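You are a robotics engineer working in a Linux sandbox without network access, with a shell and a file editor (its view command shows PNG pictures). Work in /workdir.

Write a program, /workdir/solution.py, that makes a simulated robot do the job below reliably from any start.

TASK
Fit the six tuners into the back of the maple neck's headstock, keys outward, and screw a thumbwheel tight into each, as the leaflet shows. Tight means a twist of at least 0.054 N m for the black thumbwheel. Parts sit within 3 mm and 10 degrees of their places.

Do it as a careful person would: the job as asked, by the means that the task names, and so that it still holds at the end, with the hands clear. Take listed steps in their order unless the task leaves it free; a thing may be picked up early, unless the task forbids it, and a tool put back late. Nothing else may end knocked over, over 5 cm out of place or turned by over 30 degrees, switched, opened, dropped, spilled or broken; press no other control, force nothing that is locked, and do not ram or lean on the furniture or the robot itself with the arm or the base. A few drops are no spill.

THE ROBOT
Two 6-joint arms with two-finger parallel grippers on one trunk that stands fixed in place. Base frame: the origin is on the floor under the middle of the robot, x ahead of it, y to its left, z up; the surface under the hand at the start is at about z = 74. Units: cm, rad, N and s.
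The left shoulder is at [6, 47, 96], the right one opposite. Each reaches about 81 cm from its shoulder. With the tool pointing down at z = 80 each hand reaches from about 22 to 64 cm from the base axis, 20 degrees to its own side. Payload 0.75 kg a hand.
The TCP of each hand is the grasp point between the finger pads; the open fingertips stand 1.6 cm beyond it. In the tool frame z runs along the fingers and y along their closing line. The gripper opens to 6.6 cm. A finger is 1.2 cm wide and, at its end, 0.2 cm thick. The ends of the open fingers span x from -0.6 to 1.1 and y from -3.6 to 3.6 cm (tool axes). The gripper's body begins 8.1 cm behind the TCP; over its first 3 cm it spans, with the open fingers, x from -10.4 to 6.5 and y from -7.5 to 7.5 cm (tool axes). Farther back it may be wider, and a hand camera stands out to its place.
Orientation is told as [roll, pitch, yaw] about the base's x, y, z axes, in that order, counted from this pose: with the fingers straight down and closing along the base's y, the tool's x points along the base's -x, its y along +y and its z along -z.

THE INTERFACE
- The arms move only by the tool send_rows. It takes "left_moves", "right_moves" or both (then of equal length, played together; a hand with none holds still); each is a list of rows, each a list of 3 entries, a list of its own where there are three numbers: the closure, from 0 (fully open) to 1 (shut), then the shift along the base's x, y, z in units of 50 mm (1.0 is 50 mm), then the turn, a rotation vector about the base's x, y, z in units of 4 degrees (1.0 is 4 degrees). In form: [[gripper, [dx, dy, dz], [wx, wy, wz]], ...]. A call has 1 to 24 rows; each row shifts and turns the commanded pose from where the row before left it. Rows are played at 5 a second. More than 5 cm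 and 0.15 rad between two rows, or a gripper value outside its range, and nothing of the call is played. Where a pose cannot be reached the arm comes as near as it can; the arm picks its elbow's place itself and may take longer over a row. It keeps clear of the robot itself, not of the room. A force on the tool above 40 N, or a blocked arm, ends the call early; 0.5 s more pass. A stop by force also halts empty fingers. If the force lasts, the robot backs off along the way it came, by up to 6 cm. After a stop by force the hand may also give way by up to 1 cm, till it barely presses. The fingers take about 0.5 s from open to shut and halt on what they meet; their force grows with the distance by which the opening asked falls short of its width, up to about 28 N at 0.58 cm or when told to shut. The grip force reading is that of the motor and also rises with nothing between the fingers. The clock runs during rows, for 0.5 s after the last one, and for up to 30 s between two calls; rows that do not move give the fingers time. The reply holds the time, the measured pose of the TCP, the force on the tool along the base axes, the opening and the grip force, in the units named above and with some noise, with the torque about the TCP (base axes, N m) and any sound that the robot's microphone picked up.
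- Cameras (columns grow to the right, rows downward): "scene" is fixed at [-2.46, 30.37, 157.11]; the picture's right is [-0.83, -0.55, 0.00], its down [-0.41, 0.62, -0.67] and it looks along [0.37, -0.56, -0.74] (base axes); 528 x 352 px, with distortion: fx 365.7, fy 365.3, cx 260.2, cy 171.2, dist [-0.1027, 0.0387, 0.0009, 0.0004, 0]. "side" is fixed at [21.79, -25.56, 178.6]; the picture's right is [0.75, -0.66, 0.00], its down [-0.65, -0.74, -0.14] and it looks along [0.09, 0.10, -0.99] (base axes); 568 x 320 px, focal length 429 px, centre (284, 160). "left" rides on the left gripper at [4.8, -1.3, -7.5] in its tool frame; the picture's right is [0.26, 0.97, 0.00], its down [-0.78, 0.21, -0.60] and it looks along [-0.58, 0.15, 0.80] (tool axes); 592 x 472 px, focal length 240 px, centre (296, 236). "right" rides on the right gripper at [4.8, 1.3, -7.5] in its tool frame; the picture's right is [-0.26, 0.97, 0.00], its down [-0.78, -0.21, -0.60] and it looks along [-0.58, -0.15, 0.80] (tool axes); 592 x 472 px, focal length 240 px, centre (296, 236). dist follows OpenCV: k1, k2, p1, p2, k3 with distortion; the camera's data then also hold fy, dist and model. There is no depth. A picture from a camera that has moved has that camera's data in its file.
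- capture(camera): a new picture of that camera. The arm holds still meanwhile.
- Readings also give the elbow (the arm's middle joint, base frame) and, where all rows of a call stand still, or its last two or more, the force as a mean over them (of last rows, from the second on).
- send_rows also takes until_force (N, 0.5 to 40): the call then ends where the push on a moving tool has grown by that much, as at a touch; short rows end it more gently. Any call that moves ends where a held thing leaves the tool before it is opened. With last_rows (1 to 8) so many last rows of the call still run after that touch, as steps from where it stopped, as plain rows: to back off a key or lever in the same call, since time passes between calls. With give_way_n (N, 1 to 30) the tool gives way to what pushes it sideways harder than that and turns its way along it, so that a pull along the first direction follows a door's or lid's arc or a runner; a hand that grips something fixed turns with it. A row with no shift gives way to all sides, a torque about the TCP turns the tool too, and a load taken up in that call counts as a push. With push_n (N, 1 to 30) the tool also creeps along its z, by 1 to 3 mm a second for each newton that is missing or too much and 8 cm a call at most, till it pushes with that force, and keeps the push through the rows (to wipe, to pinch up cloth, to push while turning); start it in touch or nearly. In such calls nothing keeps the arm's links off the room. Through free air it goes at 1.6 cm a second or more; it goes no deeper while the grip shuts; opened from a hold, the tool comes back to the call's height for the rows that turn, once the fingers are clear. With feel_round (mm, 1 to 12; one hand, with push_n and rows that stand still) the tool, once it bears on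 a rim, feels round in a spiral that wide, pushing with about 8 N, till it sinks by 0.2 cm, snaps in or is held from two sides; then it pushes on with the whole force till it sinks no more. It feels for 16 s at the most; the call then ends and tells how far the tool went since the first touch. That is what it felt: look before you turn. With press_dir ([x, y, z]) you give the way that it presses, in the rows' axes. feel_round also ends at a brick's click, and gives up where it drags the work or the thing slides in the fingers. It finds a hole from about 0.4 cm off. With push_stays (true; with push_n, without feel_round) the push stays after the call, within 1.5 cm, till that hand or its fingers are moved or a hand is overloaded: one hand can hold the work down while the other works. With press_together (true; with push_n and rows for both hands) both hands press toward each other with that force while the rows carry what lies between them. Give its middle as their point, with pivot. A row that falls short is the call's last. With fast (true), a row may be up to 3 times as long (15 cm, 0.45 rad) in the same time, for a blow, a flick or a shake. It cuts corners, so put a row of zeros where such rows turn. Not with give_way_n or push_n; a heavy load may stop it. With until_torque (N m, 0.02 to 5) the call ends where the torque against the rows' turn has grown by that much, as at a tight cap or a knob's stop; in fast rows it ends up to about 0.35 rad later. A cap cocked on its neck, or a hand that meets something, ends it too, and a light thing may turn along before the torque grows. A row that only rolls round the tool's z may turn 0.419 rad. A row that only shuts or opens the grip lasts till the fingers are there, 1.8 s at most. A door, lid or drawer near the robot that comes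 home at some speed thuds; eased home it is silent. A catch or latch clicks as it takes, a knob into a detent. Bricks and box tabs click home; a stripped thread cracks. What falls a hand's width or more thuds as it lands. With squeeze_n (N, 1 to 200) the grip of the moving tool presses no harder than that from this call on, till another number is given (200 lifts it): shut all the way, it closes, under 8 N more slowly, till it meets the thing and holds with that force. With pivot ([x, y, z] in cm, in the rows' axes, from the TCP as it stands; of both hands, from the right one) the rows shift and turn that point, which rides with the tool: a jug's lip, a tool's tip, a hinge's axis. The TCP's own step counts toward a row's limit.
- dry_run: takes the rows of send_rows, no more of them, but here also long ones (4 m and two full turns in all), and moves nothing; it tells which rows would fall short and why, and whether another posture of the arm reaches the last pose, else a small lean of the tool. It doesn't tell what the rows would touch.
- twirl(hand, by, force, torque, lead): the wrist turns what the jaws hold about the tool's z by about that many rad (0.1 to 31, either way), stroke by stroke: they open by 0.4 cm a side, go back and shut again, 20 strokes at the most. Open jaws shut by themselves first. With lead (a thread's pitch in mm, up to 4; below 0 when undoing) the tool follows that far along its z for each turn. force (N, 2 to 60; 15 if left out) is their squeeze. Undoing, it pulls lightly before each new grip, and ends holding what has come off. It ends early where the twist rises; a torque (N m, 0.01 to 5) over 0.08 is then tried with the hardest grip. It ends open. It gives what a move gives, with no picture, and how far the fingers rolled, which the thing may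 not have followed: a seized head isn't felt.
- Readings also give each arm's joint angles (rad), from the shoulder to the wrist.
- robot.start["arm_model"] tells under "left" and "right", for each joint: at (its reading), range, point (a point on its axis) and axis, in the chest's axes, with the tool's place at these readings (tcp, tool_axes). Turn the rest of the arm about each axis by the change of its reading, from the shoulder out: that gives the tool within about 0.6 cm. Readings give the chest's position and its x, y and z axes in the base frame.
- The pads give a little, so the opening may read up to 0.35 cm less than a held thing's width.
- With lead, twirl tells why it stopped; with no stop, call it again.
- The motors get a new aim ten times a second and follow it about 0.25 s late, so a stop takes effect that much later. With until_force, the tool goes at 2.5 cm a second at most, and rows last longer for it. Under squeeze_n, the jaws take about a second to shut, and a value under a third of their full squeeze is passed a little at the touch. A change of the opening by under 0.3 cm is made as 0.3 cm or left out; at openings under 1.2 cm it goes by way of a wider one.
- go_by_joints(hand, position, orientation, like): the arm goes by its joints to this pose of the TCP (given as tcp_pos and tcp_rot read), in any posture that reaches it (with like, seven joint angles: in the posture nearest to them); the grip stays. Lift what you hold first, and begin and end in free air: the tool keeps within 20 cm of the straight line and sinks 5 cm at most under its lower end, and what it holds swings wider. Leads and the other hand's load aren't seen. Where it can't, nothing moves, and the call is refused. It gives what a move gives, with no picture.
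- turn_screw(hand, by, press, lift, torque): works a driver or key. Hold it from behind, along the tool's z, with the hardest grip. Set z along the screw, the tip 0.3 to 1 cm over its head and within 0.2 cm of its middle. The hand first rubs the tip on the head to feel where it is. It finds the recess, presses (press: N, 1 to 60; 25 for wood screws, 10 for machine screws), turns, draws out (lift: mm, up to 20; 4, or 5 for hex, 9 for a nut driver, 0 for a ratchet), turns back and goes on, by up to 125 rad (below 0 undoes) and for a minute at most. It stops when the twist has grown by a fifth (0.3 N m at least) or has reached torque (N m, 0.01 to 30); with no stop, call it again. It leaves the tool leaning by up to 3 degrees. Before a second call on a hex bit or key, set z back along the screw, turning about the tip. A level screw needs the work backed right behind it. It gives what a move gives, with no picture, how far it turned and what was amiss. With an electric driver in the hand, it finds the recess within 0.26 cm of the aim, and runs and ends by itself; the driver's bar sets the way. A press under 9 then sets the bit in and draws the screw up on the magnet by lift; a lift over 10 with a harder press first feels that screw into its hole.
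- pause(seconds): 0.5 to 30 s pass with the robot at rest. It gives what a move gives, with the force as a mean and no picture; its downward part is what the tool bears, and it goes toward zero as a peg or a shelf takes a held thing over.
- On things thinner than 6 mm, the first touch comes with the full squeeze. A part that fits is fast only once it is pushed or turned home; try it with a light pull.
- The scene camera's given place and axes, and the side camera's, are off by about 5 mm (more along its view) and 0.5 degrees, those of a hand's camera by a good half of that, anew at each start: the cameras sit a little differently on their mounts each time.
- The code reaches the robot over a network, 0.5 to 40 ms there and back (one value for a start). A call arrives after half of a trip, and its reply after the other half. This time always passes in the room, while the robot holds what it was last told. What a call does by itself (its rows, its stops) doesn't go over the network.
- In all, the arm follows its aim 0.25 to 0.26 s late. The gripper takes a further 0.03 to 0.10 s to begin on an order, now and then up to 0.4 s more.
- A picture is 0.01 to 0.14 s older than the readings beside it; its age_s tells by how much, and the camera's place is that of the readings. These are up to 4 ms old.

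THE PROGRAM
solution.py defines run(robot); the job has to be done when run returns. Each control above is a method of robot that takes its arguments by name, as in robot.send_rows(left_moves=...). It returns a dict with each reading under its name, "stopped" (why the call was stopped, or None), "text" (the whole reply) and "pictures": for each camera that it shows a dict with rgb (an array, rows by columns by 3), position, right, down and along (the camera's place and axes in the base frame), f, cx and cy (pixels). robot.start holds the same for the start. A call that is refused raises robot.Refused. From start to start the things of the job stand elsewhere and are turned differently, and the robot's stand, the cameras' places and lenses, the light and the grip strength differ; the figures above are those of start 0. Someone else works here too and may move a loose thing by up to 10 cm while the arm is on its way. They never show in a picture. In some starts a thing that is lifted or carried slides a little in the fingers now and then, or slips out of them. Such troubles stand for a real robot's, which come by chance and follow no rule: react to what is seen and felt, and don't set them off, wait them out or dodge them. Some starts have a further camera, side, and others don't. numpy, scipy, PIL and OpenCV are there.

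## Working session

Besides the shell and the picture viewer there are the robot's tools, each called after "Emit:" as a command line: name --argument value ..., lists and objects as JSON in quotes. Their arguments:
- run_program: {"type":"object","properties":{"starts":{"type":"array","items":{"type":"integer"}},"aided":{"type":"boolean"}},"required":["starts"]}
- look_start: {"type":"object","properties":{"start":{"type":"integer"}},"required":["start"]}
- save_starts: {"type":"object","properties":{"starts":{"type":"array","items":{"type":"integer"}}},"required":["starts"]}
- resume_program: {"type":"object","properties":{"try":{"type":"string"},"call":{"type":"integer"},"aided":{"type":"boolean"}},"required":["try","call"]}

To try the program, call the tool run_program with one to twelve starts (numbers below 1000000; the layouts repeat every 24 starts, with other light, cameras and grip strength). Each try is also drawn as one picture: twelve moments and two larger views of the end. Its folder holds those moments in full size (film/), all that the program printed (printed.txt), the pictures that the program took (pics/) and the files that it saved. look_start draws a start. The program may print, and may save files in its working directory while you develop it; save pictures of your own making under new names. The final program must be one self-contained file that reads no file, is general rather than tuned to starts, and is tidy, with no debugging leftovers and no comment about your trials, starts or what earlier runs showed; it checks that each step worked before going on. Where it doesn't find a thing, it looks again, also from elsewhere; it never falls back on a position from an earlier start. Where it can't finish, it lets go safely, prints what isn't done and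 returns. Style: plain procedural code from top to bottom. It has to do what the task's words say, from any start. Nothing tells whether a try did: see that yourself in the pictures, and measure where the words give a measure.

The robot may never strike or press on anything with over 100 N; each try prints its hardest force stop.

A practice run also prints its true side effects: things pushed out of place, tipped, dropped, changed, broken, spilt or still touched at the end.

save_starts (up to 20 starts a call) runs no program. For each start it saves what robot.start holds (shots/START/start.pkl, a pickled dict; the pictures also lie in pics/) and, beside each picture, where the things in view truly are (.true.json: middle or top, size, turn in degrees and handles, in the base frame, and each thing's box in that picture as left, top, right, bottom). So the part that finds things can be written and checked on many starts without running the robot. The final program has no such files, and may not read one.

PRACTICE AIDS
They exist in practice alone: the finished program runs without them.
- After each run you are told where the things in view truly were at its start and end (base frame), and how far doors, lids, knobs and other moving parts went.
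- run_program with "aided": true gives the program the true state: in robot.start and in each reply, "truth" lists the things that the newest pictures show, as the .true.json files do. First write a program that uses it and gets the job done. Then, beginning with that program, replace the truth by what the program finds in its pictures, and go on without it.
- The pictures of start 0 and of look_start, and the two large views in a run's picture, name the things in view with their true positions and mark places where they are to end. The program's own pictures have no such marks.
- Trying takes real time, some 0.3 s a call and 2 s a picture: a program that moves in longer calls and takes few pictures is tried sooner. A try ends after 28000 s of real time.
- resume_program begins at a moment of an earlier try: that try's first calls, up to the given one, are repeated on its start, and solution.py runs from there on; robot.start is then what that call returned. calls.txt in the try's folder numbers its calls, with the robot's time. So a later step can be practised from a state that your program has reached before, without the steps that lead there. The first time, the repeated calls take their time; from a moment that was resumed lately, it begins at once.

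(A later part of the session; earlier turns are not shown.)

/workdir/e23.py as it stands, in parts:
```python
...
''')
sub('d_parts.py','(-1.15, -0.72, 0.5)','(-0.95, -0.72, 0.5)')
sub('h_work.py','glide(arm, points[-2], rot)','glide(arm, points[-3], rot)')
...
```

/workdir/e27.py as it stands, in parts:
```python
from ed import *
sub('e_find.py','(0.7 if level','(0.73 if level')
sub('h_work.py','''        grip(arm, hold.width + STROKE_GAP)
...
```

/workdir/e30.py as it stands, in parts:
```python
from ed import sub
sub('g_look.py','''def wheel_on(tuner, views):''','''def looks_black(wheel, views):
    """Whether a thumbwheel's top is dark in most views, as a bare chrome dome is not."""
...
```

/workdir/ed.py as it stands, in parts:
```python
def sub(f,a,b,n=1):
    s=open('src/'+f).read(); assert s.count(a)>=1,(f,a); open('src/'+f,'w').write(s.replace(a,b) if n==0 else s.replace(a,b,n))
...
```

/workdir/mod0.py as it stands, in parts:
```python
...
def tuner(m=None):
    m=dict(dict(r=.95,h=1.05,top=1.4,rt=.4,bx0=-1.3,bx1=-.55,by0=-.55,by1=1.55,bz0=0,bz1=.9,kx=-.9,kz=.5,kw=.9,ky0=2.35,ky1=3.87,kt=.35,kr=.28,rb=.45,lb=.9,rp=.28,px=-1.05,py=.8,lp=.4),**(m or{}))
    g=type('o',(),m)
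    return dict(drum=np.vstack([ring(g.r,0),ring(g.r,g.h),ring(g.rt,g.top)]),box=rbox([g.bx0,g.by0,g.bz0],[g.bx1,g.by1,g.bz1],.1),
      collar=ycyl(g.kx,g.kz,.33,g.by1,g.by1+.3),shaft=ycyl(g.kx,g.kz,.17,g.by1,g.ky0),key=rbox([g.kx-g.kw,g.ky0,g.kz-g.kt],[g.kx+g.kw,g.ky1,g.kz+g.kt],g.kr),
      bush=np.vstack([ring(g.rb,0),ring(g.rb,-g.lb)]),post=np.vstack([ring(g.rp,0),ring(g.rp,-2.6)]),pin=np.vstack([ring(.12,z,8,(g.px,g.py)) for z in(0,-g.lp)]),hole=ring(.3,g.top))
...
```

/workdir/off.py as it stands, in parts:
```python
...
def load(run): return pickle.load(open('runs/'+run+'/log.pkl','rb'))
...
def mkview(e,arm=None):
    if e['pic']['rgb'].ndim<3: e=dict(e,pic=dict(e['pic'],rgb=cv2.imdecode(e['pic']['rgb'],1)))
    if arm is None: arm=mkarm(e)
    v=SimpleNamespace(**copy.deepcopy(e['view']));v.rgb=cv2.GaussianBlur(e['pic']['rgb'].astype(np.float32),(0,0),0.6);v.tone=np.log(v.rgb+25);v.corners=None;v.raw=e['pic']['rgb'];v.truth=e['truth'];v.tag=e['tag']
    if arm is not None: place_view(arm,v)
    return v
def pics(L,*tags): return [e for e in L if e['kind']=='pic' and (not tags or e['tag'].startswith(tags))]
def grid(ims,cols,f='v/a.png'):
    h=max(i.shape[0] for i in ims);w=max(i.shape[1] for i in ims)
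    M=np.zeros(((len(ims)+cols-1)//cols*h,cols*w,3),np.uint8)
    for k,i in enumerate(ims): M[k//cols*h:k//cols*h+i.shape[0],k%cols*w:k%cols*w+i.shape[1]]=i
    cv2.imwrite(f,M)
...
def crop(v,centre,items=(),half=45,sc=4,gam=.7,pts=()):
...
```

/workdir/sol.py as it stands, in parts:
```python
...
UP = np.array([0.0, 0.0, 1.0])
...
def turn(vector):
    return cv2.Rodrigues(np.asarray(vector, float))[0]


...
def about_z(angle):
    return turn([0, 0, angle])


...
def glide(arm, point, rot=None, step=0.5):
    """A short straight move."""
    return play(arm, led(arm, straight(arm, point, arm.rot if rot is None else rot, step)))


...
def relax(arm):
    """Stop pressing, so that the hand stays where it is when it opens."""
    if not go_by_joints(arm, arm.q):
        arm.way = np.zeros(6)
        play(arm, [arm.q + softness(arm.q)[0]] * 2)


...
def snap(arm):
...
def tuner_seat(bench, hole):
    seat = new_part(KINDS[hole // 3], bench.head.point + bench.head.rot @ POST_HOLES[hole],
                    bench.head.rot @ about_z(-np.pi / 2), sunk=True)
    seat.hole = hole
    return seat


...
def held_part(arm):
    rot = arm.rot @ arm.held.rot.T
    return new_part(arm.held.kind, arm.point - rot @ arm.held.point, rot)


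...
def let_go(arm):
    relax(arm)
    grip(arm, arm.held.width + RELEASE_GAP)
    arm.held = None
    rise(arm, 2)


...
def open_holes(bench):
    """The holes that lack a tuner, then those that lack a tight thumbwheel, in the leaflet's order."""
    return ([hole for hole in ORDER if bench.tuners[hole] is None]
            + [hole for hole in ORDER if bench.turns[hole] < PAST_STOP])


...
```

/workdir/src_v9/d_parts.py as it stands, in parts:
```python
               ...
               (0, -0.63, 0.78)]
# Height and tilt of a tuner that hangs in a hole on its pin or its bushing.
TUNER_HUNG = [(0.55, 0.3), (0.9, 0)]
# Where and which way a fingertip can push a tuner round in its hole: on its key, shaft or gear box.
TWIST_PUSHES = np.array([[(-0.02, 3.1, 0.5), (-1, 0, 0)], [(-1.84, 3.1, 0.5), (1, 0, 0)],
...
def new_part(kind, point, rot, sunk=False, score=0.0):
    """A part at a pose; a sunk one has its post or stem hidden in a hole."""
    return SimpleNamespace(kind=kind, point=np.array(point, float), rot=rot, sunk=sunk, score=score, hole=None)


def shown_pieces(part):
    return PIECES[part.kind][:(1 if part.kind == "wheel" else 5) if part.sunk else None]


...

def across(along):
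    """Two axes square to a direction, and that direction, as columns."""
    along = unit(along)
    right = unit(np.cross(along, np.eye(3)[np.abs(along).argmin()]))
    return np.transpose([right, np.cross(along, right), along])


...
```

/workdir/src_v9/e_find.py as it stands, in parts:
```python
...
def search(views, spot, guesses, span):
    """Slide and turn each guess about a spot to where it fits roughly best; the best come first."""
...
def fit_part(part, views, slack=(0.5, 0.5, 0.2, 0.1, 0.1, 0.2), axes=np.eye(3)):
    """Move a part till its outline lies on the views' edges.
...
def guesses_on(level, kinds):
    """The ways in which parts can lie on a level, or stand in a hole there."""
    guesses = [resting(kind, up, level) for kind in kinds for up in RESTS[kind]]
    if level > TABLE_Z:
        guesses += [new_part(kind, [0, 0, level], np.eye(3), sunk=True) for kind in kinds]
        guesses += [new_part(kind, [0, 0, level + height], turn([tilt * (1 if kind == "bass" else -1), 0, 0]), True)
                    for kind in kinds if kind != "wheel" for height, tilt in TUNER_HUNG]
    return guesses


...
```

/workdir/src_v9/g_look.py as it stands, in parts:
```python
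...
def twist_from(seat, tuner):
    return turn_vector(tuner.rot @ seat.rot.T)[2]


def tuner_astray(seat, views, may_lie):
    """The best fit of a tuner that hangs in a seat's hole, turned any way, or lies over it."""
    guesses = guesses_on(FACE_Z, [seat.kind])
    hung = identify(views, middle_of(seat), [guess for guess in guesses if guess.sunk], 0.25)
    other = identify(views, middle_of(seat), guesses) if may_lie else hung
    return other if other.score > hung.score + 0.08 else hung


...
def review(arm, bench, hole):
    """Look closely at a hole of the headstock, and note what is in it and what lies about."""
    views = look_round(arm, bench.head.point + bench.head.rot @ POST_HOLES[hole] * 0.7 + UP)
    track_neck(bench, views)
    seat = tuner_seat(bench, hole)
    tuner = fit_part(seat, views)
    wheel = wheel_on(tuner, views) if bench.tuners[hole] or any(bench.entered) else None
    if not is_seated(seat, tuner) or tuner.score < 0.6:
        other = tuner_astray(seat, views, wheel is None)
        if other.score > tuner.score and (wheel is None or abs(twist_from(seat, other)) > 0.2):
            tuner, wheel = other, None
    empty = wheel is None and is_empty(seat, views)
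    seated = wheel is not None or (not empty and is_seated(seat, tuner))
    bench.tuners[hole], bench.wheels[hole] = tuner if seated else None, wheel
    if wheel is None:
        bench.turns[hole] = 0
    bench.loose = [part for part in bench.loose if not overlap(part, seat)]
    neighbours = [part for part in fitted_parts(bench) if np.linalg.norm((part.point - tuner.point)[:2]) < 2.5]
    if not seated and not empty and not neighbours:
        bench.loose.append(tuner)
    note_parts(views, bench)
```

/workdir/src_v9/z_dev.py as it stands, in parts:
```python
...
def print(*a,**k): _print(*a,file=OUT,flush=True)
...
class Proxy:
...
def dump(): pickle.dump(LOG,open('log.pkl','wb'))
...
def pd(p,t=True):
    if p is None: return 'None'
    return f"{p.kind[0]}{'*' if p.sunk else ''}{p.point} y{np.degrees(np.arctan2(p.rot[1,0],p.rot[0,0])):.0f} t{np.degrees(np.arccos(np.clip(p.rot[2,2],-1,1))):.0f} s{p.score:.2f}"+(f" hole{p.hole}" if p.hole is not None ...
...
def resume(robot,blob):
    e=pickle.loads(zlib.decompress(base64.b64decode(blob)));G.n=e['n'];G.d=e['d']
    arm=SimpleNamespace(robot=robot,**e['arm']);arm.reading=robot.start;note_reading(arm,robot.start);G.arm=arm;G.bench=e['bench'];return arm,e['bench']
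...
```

```bash
cd /workdir && cat > t111.py <<'EOF'
import pickle,numpy as np
np.set_printoptions(precision=2,suppress=True,linewidth=220)
R=pickle.load(open('seat.pkl','rb'))
S=[r for r in R if r['true'][0]<78.08 and r['true'][2]<=2]
U=[r for r in R if not(r['true'][0]<78.08 and r['true'][2]<=2)]
print(len(S),len(U))
def line(r):
    h=max(r['hung'],key=lambda x:x[6]);h2=max(r['hung2'],key=lambda x:x[6])
    return f"{r['run'][:3]}_{r['run'][9:]:3} {r['n']:4} h{r['h']} x{r['x']:.0f} T{r['true'][0]:.2f} {r['true'][1]:.0f} {r['true'][2]:.0f} | z{r['t'][2]:.2f} t{np.hypot(*r['t'][3:5]):.1f} y{r['t'][5]:.1f} s{r['t'][6]:.2f} | rig y{r['rigid'][5]:.1f} s{r['rigid'][6]:.2f} | hung z{h[2]:.2f} t{np.hypot(*h[3:5]):.1f} y{h[5]:.1f} s{h[6]:.2f} | h2 t{np.hypot(*h2[3:5]):.1f} y{h2[5]:.1f} s{h2[6]:.2f}"
for r in U: print(line(r))
print('seated')
A=np.array([[r['t'][2],np.hypot(*r['t'][3:5]),r['t'][5],r['t'][6],r['rigid'][6],max(x[6] for x in r['hung']),max(x[6] for x in r['hung2']),r['true'][1]] for r in S])
print(np.percentile(A,[0,1,5,50,95,99,100],axis=0))
for r in sorted(S,key=lambda r:r['t'][6])[:22]: print(line(r))
EOF
python3 t111.py
```

```text
293 30
040_149   77 h2 x58 T78.40 -73 9 | z0.00 t2.0 y-2.0 s0.40 | rig y0.0 s0.39 | hung z0.06 t7.2 y10.5 s0.45 | h2 t9.2 y8.0 s0.41
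040_149  154 h2 x58 T78.30 -76 9 | z0.03 t3.7 y-0.1 s0.40 | rig y0.1 s0.41 | hung z0.10 t9.6 y13.4 s0.46 | h2 t9.2 y13.0 s0.45
040_151  128 h1 x67 T78.40 -70 8 | z0.07 t2.3 y-1.3 s0.44 | rig y-0.0 s0.40 | hung z0.28 t8.4 y19.2 s0.67 | h2 t9.1 y17.9 s0.53
040_151  145 h1 x67 T78.40 -55 9 | z0.02 t1.8 y1.4 s0.39 | rig y0.1 s0.40 | hung z0.15 t8.4 y14.5 s0.38 | h2 t9.2 y14.0 s0.37
040_151  161 h1 x67 T78.30 -43 9 | z-0.05 t3.9 y3.4 s0.37 | rig y0.0 s0.36 | hung z0.22 t9.8 y13.1 s0.38 | h2 t9.2 y11.0 s0.35
040_151  174 h1 x67 T78.50 -42 10 | z0.04 t0.2 y0.3 s0.37 | rig y-0.1 s0.36 | hung z0.05 t9.9 y-6.8 s0.34 | h2 t9.2 y10.4 s0.32
040_151  187 h1 x67 T78.50 -42 10 | z0.01 t1.1 y3.2 s0.33 | rig y0.0 s0.34 | hung z0.11 t10.3 y10.5 s0.34 | h2 t9.2 y10.7 s0.33
040_151  202 h1 x67 T78.50 -42 10 | z0.01 t1.7 y2.2 s0.34 | rig y-0.1 s0.35 | hung z0.00 t8.6 y-6.1 s0.35 | h2 t9.2 y10.2 s0.32
040_151  215 h1 x67 T78.50 -42 10 | z0.03 t0.8 y1.6 s0.36 | rig y-0.1 s0.35 | hung z0.08 t10.2 y-7.4 s0.35 | h2 t9.1 y10.1 s0.34
040_151  228 h1 x67 T78.50 -42 10 | z-0.01 t2.6 y2.3 s0.34 | rig y-0.1 s0.34 | hung z0.08 t12.0 y-6.1 s0.34 | h2 t9.2 y9.8 s0.31
042_151  147 h1 x67 T78.30 -72 9 | z0.08 t3.8 y-0.7 s0.43 | rig y-0.1 s0.39 | hung z0.17 t8.0 y18.9 s0.57 | h2 t9.1 y15.3 s0.44
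043_151  247 h1 x67 T78.40 -45 8 | z0.08 t2.4 y-0.7 s0.38 | rig y-0.1 s0.35 | hung z0.12 t7.0 y-9.4 s0.36 | h2 t9.2 y10.0 s0.35
043_151  302 h1 x67 T78.30 -41 10 | z-0.02 t6.0 y0.5 s0.39 | rig y0.1 s0.33 | hung z0.11 t7.4 y14.6 s0.34 | h2 t9.2 y-9.1 s0.32
043_151  321 h1 x67 T78.30 -48 10 | z0.03 t1.3 y1.5 s0.33 | rig y0.0 s0.30 | hung z0.15 t10.4 y12.4 s0.36 | h2 t9.2 y9.6 s0.35
043_151  344 h1 x67 T78.30 -45 10 | z0.00 t2.8 y-2.1 s0.37 | rig y-0.1 s0.35 | hung z0.24 t6.3 y10.6 s0.36 | h2 t9.1 y10.5 s0.32
043_151  362 h1 x67 T78.30 -42 10 | z0.01 t3.3 y0.1 s0.40 | rig y0.1 s0.39 | hung z0.30 t7.0 y11.3 s0.37 | h2 t9.2 y-9.6 s0.34
043_151  382 h1 x67 T78.30 -62 10 | z0.05 t3.7 y3.8 s0.45 | rig y-0.0 s0.41 | hung z0.19 t10.6 y17.3 s0.44 | h2 t9.2 y14.0 s0.42
043_151  402 h1 x67 T78.30 -63 10 | z0.09 t2.4 y3.8 s0.46 | rig y0.1 s0.42 | hung z0.20 t10.8 y18.4 s0.45 | h2 t9.2 y14.0 s0.41
043_151  416 h1 x67 T78.30 -63 10 | z0.01 t2.1 y2.2 s0.45 | rig y0.1 s0.44 | hung z0.20 t10.7 y15.5 s0.42 | h2 t9.2 y-6.3 s0.38
047_194   84 h2 x67 T78.30 -103 9 | z-0.02 t1.4 y3.9 s0.41 | rig y-0.2 s0.41 | hung z0.06 t9.4 y-5.4 s0.47 | h2 t9.2 y-8.6 s0.45
047_194   96 h2 x67 T78.40 -100 9 | z-0.04 t3.8 y3.8 s0.39 | rig y0.0 s0.40 | hung z0.11 t10.4 y-11.3 s0.62 | h2 t9.1 y-11.8 s0.59
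047_194  102 h2 x67 T78.40 -100 9 | z0.00 t2.3 y1.2 s0.41 | rig y0.0 s0.41 | hung z0.09 t10.9 y-11.0 s0.61 | h2 t9.1 y-11.9 s0.56
053_290   84 h2 x67 T78.40 -99 9 | z-0.00 t2.4 y1.2 s0.41 | rig y-0.0 s0.39 | hung z0.13 t12.0 y-11.1 s0.62 | h2 t9.2 y-9.3 s0.63
053_290   98 h2 x67 T78.40 -99 10 | z-0.04 t1.6 y4.1 s0.43 | rig y0.1 s0.42 | hung z0.17 t11.7 y-10.5 s0.60 | h2 t9.3 y-10.6 s0.61
053_290  104 h2 x67 T78.40 -99 10 | z-0.00 t5.9 y0.7 s0.45 | rig y-0.0 s0.44 | hung z0.17 t9.7 y-9.1 s0.70 | h2 t9.1 y-11.3 s0.66
053_290  110 h2 x67 T78.40 -99 10 | z-0.10 t3.7 y3.1 s0.42 | rig y0.0 s0.41 | hung z0.19 t10.2 y-9.6 s0.69 | h2 t9.2 y-9.8 s0.66
053_290  116 h2 x67 T78.40 -99 10 | z-0.01 t3.6 y2.8 s0.44 | rig y0.1 s0.41 | hung z0.16 t9.8 y-10.0 s0.68 | h2 t9.1 y-10.9 s0.66
053_290  129 h2 x67 T78.30 -99 8 | z0.00 t1.5 y4.3 s0.46 | rig y-0.1 s0.44 | hung z0.15 t8.4 y-10.1 s0.63 | h2 t9.2 y-9.8 s0.45
053_290  284 h0 x67 T78.40 -100 9 | z0.06 t3.6 y-0.1 s0.50 | rig y-0.1 s0.46 | hung z0.24 t8.3 y-10.0 s0.77 | h2 t9.0 y-10.5 s0.59
053_290  295 h0 x67 T78.40 -97 9 | z0.07 t3.2 y-2.6 s0.53 | rig y-0.2 s0.47 | hung z0.18 t9.5 y-7.0 s0.71 | h2 t9.2 y-7.1 s0.69
seated
[[ -0.23   0.1   -4.47   0.39   0.39   0.35   0.31 -94.  ]
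 [ -0.06   0.11  -4.06   0.53   0.52   0.41   0.33 -94.  ]
 [ -0.03   0.28  -3.22   0.6    0.58   0.45   0.37 -93.  ]
 [  0.03   0.87  -0.15   0.77   0.74   0.65   0.48 -90.  ]
 [  0.1    1.93   2.71   0.87   0.85   0.82   0.59 -88.  ]
 [  0.14   2.79   4.6    0.88   0.87   0.85   0.62 -87.  ]
 [  0.16   3.37   6.12   0.9    0.88   0.87   0.64 -86.  ]]
049_210   82 h2 x57 T78.00 -87 0 | z0.01 t2.8 y-3.5 s0.39 | rig y0.3 s0.39 | hung z0.02 t6.6 y-13.7 s0.35 | h2 t9.2 y10.1 s0.32
045_173   83 h2 x58 T78.00 -90 0 | z-0.01 t2.9 y4.6 s0.51 | rig y0.2 s0.52 | hung z0.15 t9.5 y6.8 s0.41 | h2 t9.2 y6.4 s0.41
040_149  224 h2 x58 T78.00 -89 0 | z0.00 t1.9 y4.6 s0.52 | rig y0.5 s0.53 | hung z0.14 t8.3 y3.1 s0.46 | h2 t9.2 y3.6 s0.39
051_218   88 h2 x67 T78.00 -92 0 | z-0.03 t1.2 y-1.4 s0.53 | rig y-0.0 s0.53 | hung z0.03 t6.9 y-9.9 s0.42 | h2 t9.1 y4.8 s0.33
045_173  119 h1 x58 T78.00 -90 0 | z0.01 t1.0 y4.4 s0.53 | rig y0.3 s0.61 | hung z0.11 t5.2 y4.6 s0.45 | h2 t9.2 y6.5 s0.44
045_182  139 h1 x58 T78.00 -88 0 | z-0.23 t0.6 y2.1 s0.54 | rig y0.8 s0.60 | hung z0.05 t5.6 y3.1 s0.58 | h2 t9.1 y5.8 s0.45
047_197  115 h1 x58 T78.00 -90 0 | z0.00 t1.2 y0.4 s0.57 | rig y0.1 s0.55 | hung z0.01 t5.6 y4.0 s0.53 | h2 t9.2 y3.6 s0.41
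047_198   76 h2 x56 T78.00 -88 0 | z0.00 t1.9 y1.5 s0.57 | rig y0.9 s0.53 | hung z0.18 t6.0 y2.0 s0.56 | h2 t9.1 y4.6 s0.48
047_197   84 h2 x58 T78.00 -92 0 | z0.02 t1.0 y-2.0 s0.57 | rig y-0.5 s0.55 | hung z0.09 t7.3 y-3.8 s0.50 | h2 t9.1 y-6.0 s0.45
051_218  127 h1 x68 T78.00 -92 0 | z0.05 t1.5 y-0.9 s0.58 | rig y-0.3 s0.56 | hung z0.10 t10.2 y-12.6 s0.40 | h2 t9.2 y-10.2 s0.39
040_163   76 h2 x57 T78.00 -90 0 | z-0.06 t2.5 y6.1 s0.58 | rig y0.2 s0.46 | hung z0.08 t7.8 y9.4 s0.51 | h2 t9.2 y8.5 s0.49
040_144  114 h1 x57 T78.00 -91 0 | z0.03 t1.0 y-1.1 s0.60 | rig y-0.5 s0.58 | hung z0.05 t7.1 y-0.3 s0.51 | h2 t9.1 y-7.8 s0.42
045_175   83 h2 x67 T78.00 -93 0 | z0.02 t1.4 y-2.8 s0.60 | rig y-0.2 s0.56 | hung z0.07 t5.8 y-10.4 s0.46 | h2 t9.1 y-11.0 s0.37
040_149  261 h1 x58 T78.00 -91 0 | z0.04 t0.6 y-0.9 s0.60 | rig y-0.5 s0.60 | hung z0.07 t7.8 y5.8 s0.48 | h2 t9.1 y-8.5 s0.41
045_170   86 h2 x67 T78.00 -92 0 | z-0.06 t1.2 y-2.7 s0.60 | rig y-0.4 s0.57 | hung z-0.00 t6.5 y-11.0 s0.41 | h2 t9.1 y-10.3 s0.31
045_170  125 h1 x67 T78.00 -94 0 | z0.00 t0.5 y-3.3 s0.60 | rig y-0.6 s0.55 | hung z0.06 t8.9 y-11.1 s0.40 | h2 t9.1 y-10.4 s0.37
051_218  216 h0 x68 T78.00 -93 0 | z0.03 t0.8 y-1.7 s0.62 | rig y-0.5 s0.59 | hung z0.03 t5.6 y-5.3 s0.46 | h2 t9.1 y-9.8 s0.34
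040_144   80 h2 x57 T78.00 -90 0 | z-0.05 t1.7 y0.9 s0.62 | rig y0.4 s0.62 | hung z0.14 t7.2 y8.3 s0.43 | h2 t9.2 y6.9 s0.44
044_151  258 h1 x67 T78.00 -90 0 | z0.06 t1.7 y0.3 s0.62 | rig y-0.0 s0.60 | hung z0.06 t4.1 y-2.6 s0.51 | h2 t9.1 y-7.2 s0.42
045_183   70 h2 x58 T78.00 -90 0 | z0.05 t0.6 y0.5 s0.62 | rig y0.2 s0.61 | hung z0.04 t6.5 y-4.7 s0.44 | h2 t9.1 y-6.9 s0.34
047_194  524 h2 x67 T78.00 -92 0 | z-0.05 t1.1 y-0.9 s0.62 | rig y-0.4 s0.61 | hung z0.01 t4.1 y-5.5 s0.48 | h2 t9.2 y-8.5 s0.34
042_151  167 h1 x67 T78.00 -91 0 | z0.02 t0.5 y-0.7 s0.64 | rig y-0.2 s0.63 | hung z0.03 t2.4 y-1.7 s0.58 | h2 t9.1 y-7.7 s0.38
```

```bash
cd /workdir && cat > t112.py <<'EOF'
import re,glob
for f in sorted(glob.glob('runs/0[345]*/out.txt')):
    L=open(f).read().split('\n');w=None;row=None
    for l in L:
        m=re.search(r'take: True w([\d.]+) (h-?\d+ l\d+)',l)
        if m: w=m[1];row=None
        if w!='2.38': continue
        m=re.search(r'check_hold: True.* y(-?\d+) t(\d+) s\S+ \|true.* y(-?\d+) t(\d+)',l)
        if m: ch=f"est{m[1]} true{m[3]}/{m[4]}"
        m=re.search(r'carry: .*hole(\d) (h-?\d+ l\d+)',l)
        if m: row=f"{f[5:8]}_{f.split('start')[1][:-8]:3} hole{m[1]} {m[2]} {ch} ->"
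        if row is None: continue
        m=re.search(r'(press_down|insert): .* y(-?\d+) t(\d+) s\S+ \|true.* y(-?\d+) t(\d+)',l)
        if m: row+=f" {m[1][0]}({m[2]}|{m[4]}/{m[5]})"
        if 'insert: False' in l: print(row,'FAIL');row=None;continue
        m=re.search(r'review: .*?(None|y(-?\d+) t(\d+) s\S+ \|true.* y(-?\d+) t(\d+))',l)
        if m: print(row,'=>', m[1] if m[1]=='None' else f"{m[4]}/{m[5]}");row=None;w=None
EOF
python3 t112.py; grep -n "press_home\|twist_home\|plan_twist" runs/047_start194/out.txt | cut -c1-200
```

```text
030_14  hole2 h20 l41 est-89 true-89/1 -> i(-90|-87/2) => -87/6
030_7   hole2 h36 l58 est-90 true-90/0 -> i(-90|-98/12) => None
031_101 hole2 h19 l40 est-90 true-89/1 -> i(-93|-75/3) => None
031_101 hole2 h34 l44 est-90 true-90/0 -> i(-90|-93/1) => -93/0
031_106 hole2 h34 l40 est-93 true-94/7 -> i(-94|-106/2) => None
032_7   hole1 h36 l49 est-90 true-96/2 -> i(-88|-94/0) => -94/0
033_103 hole2 h35 l59 est-90 true-90/1 -> i(-89|-93/1) => -92/0
033_103 hole1 h27 l52 est-91 true-90/4 -> i(-87|-86/2) => -87/0
033_110 hole2 h19 l61 est-90 true-72/1 -> i(-90|-72/10) => None
033_110 hole2 h35 l44 est-91 true-92/1 -> i(-90|-94/0) => -94/0
033_113 hole2 h37 l39 est-90 true-91/2 -> i(-89|-93/0) => -93/0
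033_116 hole2 h37 l38 est-91 true-91/0 -> i(-90|-94/1) => -87/0
033_98  hole2 h35 l63 est-90 true-91/1 -> i(-88|-96/8) => None
033_98  hole2 h35 l60 est-90 true-92/6 -> i(-90|-110/13) FAIL
033_98  hole1 h27 l59 est-90 true-89/1 -> i(-91|-88/0) => -88/0
037_122 hole2 h35 l61 est-91 true-91/0 -> p(-89|-95/0) i(-89|-95/0) => -94/0
037_122 hole1 h35 l57 est-90 true-89/1 -> p(-90|-93/0) i(-90|-93/0) => -93/0
037_127 hole2 h35 l57 est-90 true-90/1 -> p(-87|-95/0) i(-87|-95/0) => -94/0
037_127 hole1 h29 l49 est-90 true-90/1 -> p(-89|-90/3) i(-89|-90/3) => -91/0
037_129 hole2 h26 l39 est-90 true-90/5 -> p(-86|-88/1) i(-86|-88/1) => -88/0
040_146 hole2 h35 l63 est-90 true-89/1 -> p(-90|-92/1) i(-90|-92/1) => -92/0
040_146 hole1 h28 l50 est-90 true-90/0 -> p(-90|-89/0) i(-90|-89/0) => -89/0
040_146 hole0 h21 l45 est-90 true-90/1 -> p(-90|-85/0) i(-90|-85/0) => -86/0
040_149 hole2 h21 l39 est-90 true-90/1 -> p(-89|-71/8) p(-92|-74/9) i(-92|-74/9) => None
040_149 hole2 h17 l39 est-90 true-90/2 -> p(-89|-71/4) p(-93|-74/2) i(-94|-76/4) => None
040_151 hole2 h35 l58 est-90 true-89/0 -> p(-90|-92/0) i(-90|-92/0) => -92/0
040_151 hole1 h20 l51 est-91 true-91/2 -> p(-90|-70/11) i(-90|-70/11) => None
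043_151 hole1 h28 l51 est-89 true-88/10 -> i(-90|-88/13) FAIL
043_151 hole1 h28 l53 est-89 true-88/13 -> i(-90|-88/14) FAIL
043_151 hole1 h28 l52 est-89 true-87/15 -> i(-90|-83/33) FAIL
043_151 hole1 h28 l51 est-91 true-82/35 -> i(-90|-80/37) FAIL
045_170 hole2 h35 l64 est-90 true-90/1 -> p(-91|-93/2) i(-91|-93/2) => -92/0
045_170 hole1 h30 l50 est-90 true-93/2 -> p(-90|-96/0) i(-90|-96/0) => -94/0
045_175 hole2 h35 l59 est-90 true-90/0 -> p(-89|-93/0) i(-89|-93/0) => -93/0
045_175 hole1 h30 l45 est-90 true-90/0 -> p(-89|-88/2) i(-89|-88/2) => -89/0
047_194 hole2 h35 l63 est-90 true-91/1 -> p(-90|-102/10) i(-90|-102/10) => None
047_194 hole1 h29 l52 est-90 true-91/0 -> p(-90|-92/1) i(-90|-92/1) => -92/0
047_199 hole2 h32 l59 est-90 true-94/3 -> p(-90|-94/0) i(-90|-94/0) => -94/0
047_199 hole1 h29 l45 est-90 true-90/1 -> p(-89|-89/1) i(-89|-89/1) => -89/0
051_218 hole2 h35 l64 est-90 true-89/0 -> p(-89|-91/1) i(-89|-91/1) => -92/0
051_218 hole1 h28 l50 est-90 true-91/1 -> p(-89|-92/1) i(-89|-92/1) => -92/0
053_242 hole2 h36 l62 est-90 true-90/3 -> p(-90|-90/4) i(-90|-90/4) => -90/0
053_242 hole1 h30 l50 est-90 true-91/1 -> p(-88|-91/0) i(-88|-91/0) => -91/0
053_247 hole2 h35 l58 est-90 true-90/1 -> p(-89|-93/1) i(-89|-93/1) => -93/0
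053_247 hole1 h30 l46 est-90 true-90/1 -> p(-87|-90/0) i(-87|-90/0) => -90/0
053_266 hole2 h35 l62 est-90 true-90/2 -> p(-90|-93/1) i(-90|-93/1) => -93/0
053_266 hole1 h29 l49 est-90 true-90/1 -> p(-90|-92/0) i(-90|-92/0) => -92/0
053_271 hole2 h36 l58 est-90 true-90/0 -> p(-89|-92/1) i(-89|-92/1) => -92/0
053_271 hole1 h30 l46 est-90 true-90/1 -> p(-88|-91/0) i(-88|-91/0) => -91/0
053_290 hole2 h35 l62 est-90 true-90/2 -> p(-90|-99/10) i(-90|-99/10) => None
053_290 hole1 h30 l50 est-89 true-91/1 -> p(-89|-93/4) i(-89|-93/4) FAIL
053_290 hole1 h30 l56 est-89 true-93/4 -> p(-90|-97/8) i(-90|-97/8) => -90/0
053_290 hole0 h30 l41 est-90 true-92/2 -> p(-89|-100/10) i(-89|-100/10) => None
053_314 hole2 h35 l61 est-90 true-90/3 -> p(-90|-92/0) i(-90|-92/0) => -92/0
053_314 hole1 h29 l49 est-90 true-90/1 -> p(-88|-89/0) i(-88|-89/0) => -89/0
26:[90 159s c0] press_home: t*[67.23 -1.25 79.35] y-99 t5 s0.47 |true[ 0.14  0.57 -0.27] y-100 t9 h40 l63 s-1
29:[96 169s c0] plan_twist: NONE
30:[96 169s c0] twist_home: t*[67.2  -1.09 79.58] y-98 t6 s0.47 |true[ 0.2   0.36 -0.44] y-100 t9 h79 l48 s-0
34:[109 194s c0] press_home: t*[67.19 -0.98 79.58] y-100 t6 s0.50 |true[ 0.11  0.49 -0.83] y-90 t0 h39 l62 s-0
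```

```bash
cd /workdir && cat src/x15.py src/x3.py b.sh ed.py && python3 t42.py 053_start290 66 78 | cut -c1-230 && sed -n 72,78p runs/053_start290/calls.txt | cut -c1-150
```

```text
def run(robot):
    robot=Proxy(robot)
    try:
        arm,bench=resume(robot,BLOB);hole=open_holes(bench)[0];bench.setbacks=1
        for _ in range(8):
            next_step(arm,bench);bench.setbacks+=1
            if bench.tuners[hole]: break
    finally: dump()
MOST_SETBACKS=globals().get('MS',8)
def run(robot):
    robot=Proxy(robot)
    try:
        arm,bench=resume(robot,BLOB) if 'BLOB' in globals() else begin(robot)
        work(arm,bench)
        travel(arm,np.array([44,-38,103.]),TOOL_DOWN,FULL_OPENING)
        _print('END',mark(0,arm,bench),arm.reading['time'])
    finally: dump()
#!/bin/bash
# b.sh exp: dev build
cd /workdir/src; cat [a-h]_*.py z_dev.py $1.py > ../solution.py; cat [a-h]_*.py > ../sol.py
def sub(f,a,b,n=1):
    s=open('src/'+f).read(); assert s.count(a)>=1,(f,a); open('src/'+f,'w').write(s.replace(a,b) if n==0 else s.replace(a,b,n))
def func(f,name,new):
    import re
    s=open('src/'+f).read(); m=re.search(r'^def '+name+r'\(.*?(?=\n\n\n|\Z)',s,re.S|re.M); assert m,name
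    open('src/'+f,'w').write(s[:m.start()]+new.strip('\n')+('\n' if m.end()==len(s) else '')+s[m.end():])
66 carry part[67.27 -0.9  81.58] r[-0.  0.  0.] dq  lead [ -1.  -2.  -4. -33.  -6.  37.] o 2.44 [68.3, -0.6, 81.0] -90.0 2
68 inser part[67.39 -0.74 81.83] r[ 0. -0.  0.] dq [   1.   -5.   37. -245.  -85.  249.] lead [  2.   2.   7. -77.  -3.  76.] o 2.44 [68.6, -0.4, 81.3] -90.0 1
69 inser part[67.33 -0.84 81.64] r[-0. -0.  0.] dq [ -0.  -2.   9. -31.  -5.  21.] lead [ -2.   4.   6. -51.  -5.  55.] o 2.44 [68.5, -0.4, 81.2] -90.0 1
70 inser part[67.26 -0.97 79.45] r[-0.  0.  0.] dq [   0.   43.  -18. -175.  -11.  183.] lead [  0.  -2.  -8. -37.  -4.  38.] o 2.44 [68.5, -0.6, 79.0] -90.0 0
71 inser part[67.22 -0.81 79.62] r[-0.  0. -0.] dq [ 3. -0. -4. -9.  4. 12.] lead [  2.  -1. -13. -28.   1.  26.] o 2.44 [68.4, -0.4, 79.1] -90.0 1
72 inser part[67.3  -0.88 79.65] r[-0.  0. -0.] dq [ -2.   0.  -2.  29.   0. -30.] lead [ -1.  -2. -15. -56.   1.  56.] o 2.44 [68.5, -0.4, 79.2] -90.0 1
73 press part[67.25 -1.07 78.59] r[ 2. -4. -0.] dq [    1.    15.    72. -2114.    64.  2111.] lead [   -2.   -17.   -87.  5199.  -197. -5197.] o 2.38 [68.5, -0.8, 78.4] -98.0 10
76 let_g part[67.24 -1.   78.61] r[ 3. -4. -0.] dq [ -0.   1.  -2. -29.  -0.  32.] lead [  1.  -0.   0.  26.  -1. -27.] o 3.08 [68.5, -0.8, 78.4] -99.0 9
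77 let_g [67.12 -0.57 81.53] dq [  0. -44.  23.  46. -24. -53.] lead [  0.  -4.   9.  18.   3. -11.] o 3.08 [68.5, -0.8, 78.4] -99.0 9
72 111.8 s send_rows
73 124.4 s send_rows
74 125.1 s go_by_joints
75 125.9 s go_by_joints
76 126.8 s send_rows
77 128.5 s send_rows
78 133.9 s send_rows
```

```bash
cd /workdir && python3 - <<'EOF'
from ed import *
sub('d_parts.py','''# Height and tilt of a tuner that hangs in a hole on its pin or its bushing.
TUNER_HUNG = [(0.55, 0.3), (0.9, 0)]
''','''# Height and turn vector of a treble tuner that hangs in a hole: on its pin, half way in, or on its bushing.
TUNER_HUNG = [(0.15, (0.1, 0.125, 0)), (0.55, (-0.3, 0, 0)), (0.9, (0, 0, 0))]
''')
sub('d_parts.py','''def across(along):''','''def hanging(kind, point, rot, height, tilt):
    """A tuner that hangs in a hole, above the pose that it would have if it were home."""
    return new_part(kind, point + height * UP, rot @ turn(np.multiply(tilt, [-1 if kind == "bass" else 1, 1, 1])), True)


def across(along):''')
sub('e_find.py','''        guesses += [new_part(kind, [0, 0, level + height], turn([tilt * (1 if kind == "bass" else -1), 0, 0]), True)
                    for kind in kinds if kind != "wheel" for height, tilt in TUNER_HUNG]
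''','''        guesses += [hanging(kind, level * UP, np.eye(3), *way) for kind in kinds if kind != "wheel" for way in TUNER_HUNG]
''')
sub('g_look.py','''def tuner_astray(seat''','''def tuner_in(seat, views):
    """The best fit of a tuner that is home in its seat, or rests on its pin just beside the pin's hole."""
    home = fit_part(seat, views)
    on_pin = [fit_part(hanging(seat.kind, seat.point, about_z(twist) @ seat.rot, *TUNER_HUNG[0]), views)
              for twist in (-0.17, 0.17, 0.34)]
    return max([home] + on_pin, key=lambda tuner: tuner.score + 0.05 * (tuner is home))


def tuner_astray(seat''')
sub('g_look.py','''    tuner = fit_part(seat, views)
    wheel = wheel_on''','''    tuner = tuner_in(seat, views)
    wheel = wheel_on''')
EOF
cat > src/x17.py <<'EOF'
def run(robot):
    robot=Proxy(robot)
    try:
        arm,bench=resume(robot,BLOB);hole=open_holes(bench)[0];seat=tuner_seat(bench,hole)
        relax(arm);TAG[0]='turn'
        for _ in range(2):
            v=snap(arm)
            for g in [seat]+[hanging(seat.kind, seat.point, about_z(t) @ seat.rot, *TUNER_HUNG[0]) for t in (-.17,.17,.34)]+[held_part(arm)]:
                g.sunk=True;print(pd(fit_part(g,[v])))
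            t=tuner_in(seat,[v]);tw=twist_from(seat,t);print('->',pd(t),np.degrees(tw))
            if abs(tw)<0.07: break
            spin=about_z(-tw)
            glide(arm,seat.point+spin@(arm.point-seat.point),spin@arm.rot);print('hand',pd(held_part(arm)))
        let_go(arm);review(arm,bench,hole)
    finally: dump()
EOF
python3 - <<'EOF'
import numpy as np
p=np.array([-1.03,.82,0]);a=np.cross(p,[0,0,1]);print(.16*a/np.linalg.norm(a))
EOF
./b.sh x17; python3 rs.py 053_start290 73 x17; python3 names.py sol.py
```

```text
[ 0.09965451  0.12517579 -0.        ]
[44, 84, 98, 104, 110, 116, 129, 183, 211, 246, 284, 295, 334, 371, 415, 440, 482, 507, 528, 551, 574, 596, 618, 619]
undefined set() | unused ['run']
```

Emit:
resume_program --try "053_start290" --call 73 --aided true

```text
start 290: the program ran to its end; ended at 143 s after 14 calls; force stops 0; side effects: none; picture: runs/054_start290/film.png
truly, at the start (base frame, cm): treble side tuner middle [37.0, -1.8, 75.3], turned 97.0 degrees; treble side tuner middle [54.9, 0.3, 76.6], turned -80.0 degrees; treble side tuner middle [55.9, -5.1, 76.6], turned -80.0 degrees; bass side tuner middle [46.7, 4.5, 76.6], turned -80.0 degrees; bass side tuner middle [47.7, -0.9, 76.6], turned -80.0 degrees; bass side tuner middle [47.1, -15.2, 75.3], turned 164.0 degrees; black thumbwheel middle [41.7, -11.6, 74.8], turned 92.0 degrees; black thumbwheel middle [54.4, -40.1, 74.8], turned -78.0 degrees; black thumbwheel middle [54.5, -20.4, 74.8], turned -138.0 degrees; black thumbwheel middle [57.2, -13.0, 74.8], turned 64.0 degrees; black thumbwheel middle [39.4, -37.4, 74.8], turned 108.0 degrees; black thumbwheel middle [55.8, -28.2, 74.8], turned -82.0 degrees; tuner block middle [51.3, -0.5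, 75.6], turned -80.0 degrees; red tape gun middle [55.6, 19.4, 76.9], turned 2.0 degrees; thumbwheel block middle [48.3, -27.0, 74.8], turned -90.0 degrees; brown carton right bottom flap middle [44.8, 39.0, 74.4], turned to -0.0 degrees (shut 90.0, open 0.0)
truly, at the end (base frame, cm): treble side tuner middle [37.0, -1.8, 75.3], turned 97.0 degrees; treble side tuner middle [54.9, 0.3, 76.6], turned -80.0 degrees; treble side tuner middle [68.4, -0.9, 78.4], turned -104.0 degrees; bass side tuner middle [46.7, 4.5, 76.6], turned -80.0 degrees; bass side tuner middle [47.7, -0.9, 76.6], turned -80.0 degrees; bass side tuner middle [47.1, -15.2, 75.3], turned 164.0 degrees; black thumbwheel middle [41.7, -11.6, 74.8], turned 92.0 degrees; black thumbwheel middle [54.4, -40.1, 74.8], turned -78.0 degrees; black thumbwheel middle [54.5, -20.4, 74.8], turned -138.0 degrees; black thumbwheel middle [57.2, -13.0, 74.8], turned 64.0 degrees; black thumbwheel middle [39.4, -37.4, 74.8], turned 108.0 degrees; black thumbwheel middle [55.8, -28.2, 74.8], turned -82.0 degrees; tuner block middle [51.3, -0.5, 75.6], turned -80.0 degrees; red tape gun middle [55.6, 19.4, 76.9], turned 2.0 degrees; thumbwheel block middle [48.3, -27.0, 74.8], turned -90.0 degrees; tuner leaflet middle [82.2, -19.9, 87.3], turned -92.0 degrees
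truly, parts that move: brown carton right bottom flap turns from 90 (shut) to 0 (open) degrees: -0 at the start, -0 to -0 on the way, -0 at the end; brown carton back bottom flap turns from 90 (shut) to 0 (open) degrees: 0 at the start, 0 to 0 on the way, 0 at the end
```

```bash
cd /workdir && cat runs/054_start290/out.txt | cut -c1-200; cat > t113.py <<'EOF'
from off import *
L=load(sys.argv[1]);P=pics(L,'turn');ims=[]
for e in P:
    v=mkview(e);B=e['bench'];seat=tuner_seat(B,int(sys.argv[2]));t=tuner_in(seat,[v])
    ims.append(crop(v,seat.point+[1,0,.6],[],half=70,sc=4))
    ims.append(crop(v,seat.point+[1,0,.6],[t.point+p@t.rot.T for p in shown_pieces(t)],half=70,sc=4))
    print(e['arm']['q'])
grid(ims,2)
EOF
python3 t113.py 054_start290 2
```

```text
t*[67.49 -0.75 78.48] y-86 t0 s0.59 |true[-0.4  -0.56  0.52] y-99 t10
t*[67.38 -0.98 78.93] y-100 t4 s0.61 |true[-0.41 -0.   -0.01] y-99 t10
t*[67.47 -0.98 78.84] y-79 t9 s0.44 |true[-0.35 -0.55 -0.01] y-99 t10
t*[67.49 -0.87 78.76] y-70 t9 s0.51 |true[-0.24 -0.88  0.05] y-99 t10
t*[67.28 -0.84 78.5 ] y-87 t5 s0.64 |true[-0.25 -0.45  0.38] y-99 t10
-> t*[67.49 -0.75 78.48] y-86 t0 s0.59 |true[-0.4  -0.56  0.52] y-99 t10 4.348003900127221
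hand t[67.16 -1.06 78.64] y-94 t4 s0.00 |true[-0.27 -0.15  0.35] y-103 t9
t*[67.43 -0.84 78.5 ] y-90 t0 s0.78 |true[-0.48 -0.46  0.6 ] y-103 t9
t*[67.39 -0.9  78.64] y-99 t10 s0.72 |true[-0.55 -0.21  0.23] y-103 t9
t*[67.39 -1.   78.63] y-80 t10 s0.69 |true[-0.41 -0.6   0.24] y-103 t9
t*[67.36 -0.86 78.62] y-70 t10 s0.71 |true[-0.23 -0.98  0.22] y-103 t9
t*[67.2  -1.08 78.53] y-92 t4 s0.69 |true[-0.3  -0.18  0.47] y-103 t9
-> t*[67.43 -0.84 78.5 ] y-90 t0 s0.78 |true[-0.48 -0.46  0.6 ] y-103 t9 -0.29645826936337416
[87 143s c5] review: 2 head[64.52 -4.9 ] true[] n=12 None
[ 0.669  1.208  0.842 -2.78   0.131  2.76 ]
[ 0.694  1.211  0.829 -2.236  0.173  2.253]
```

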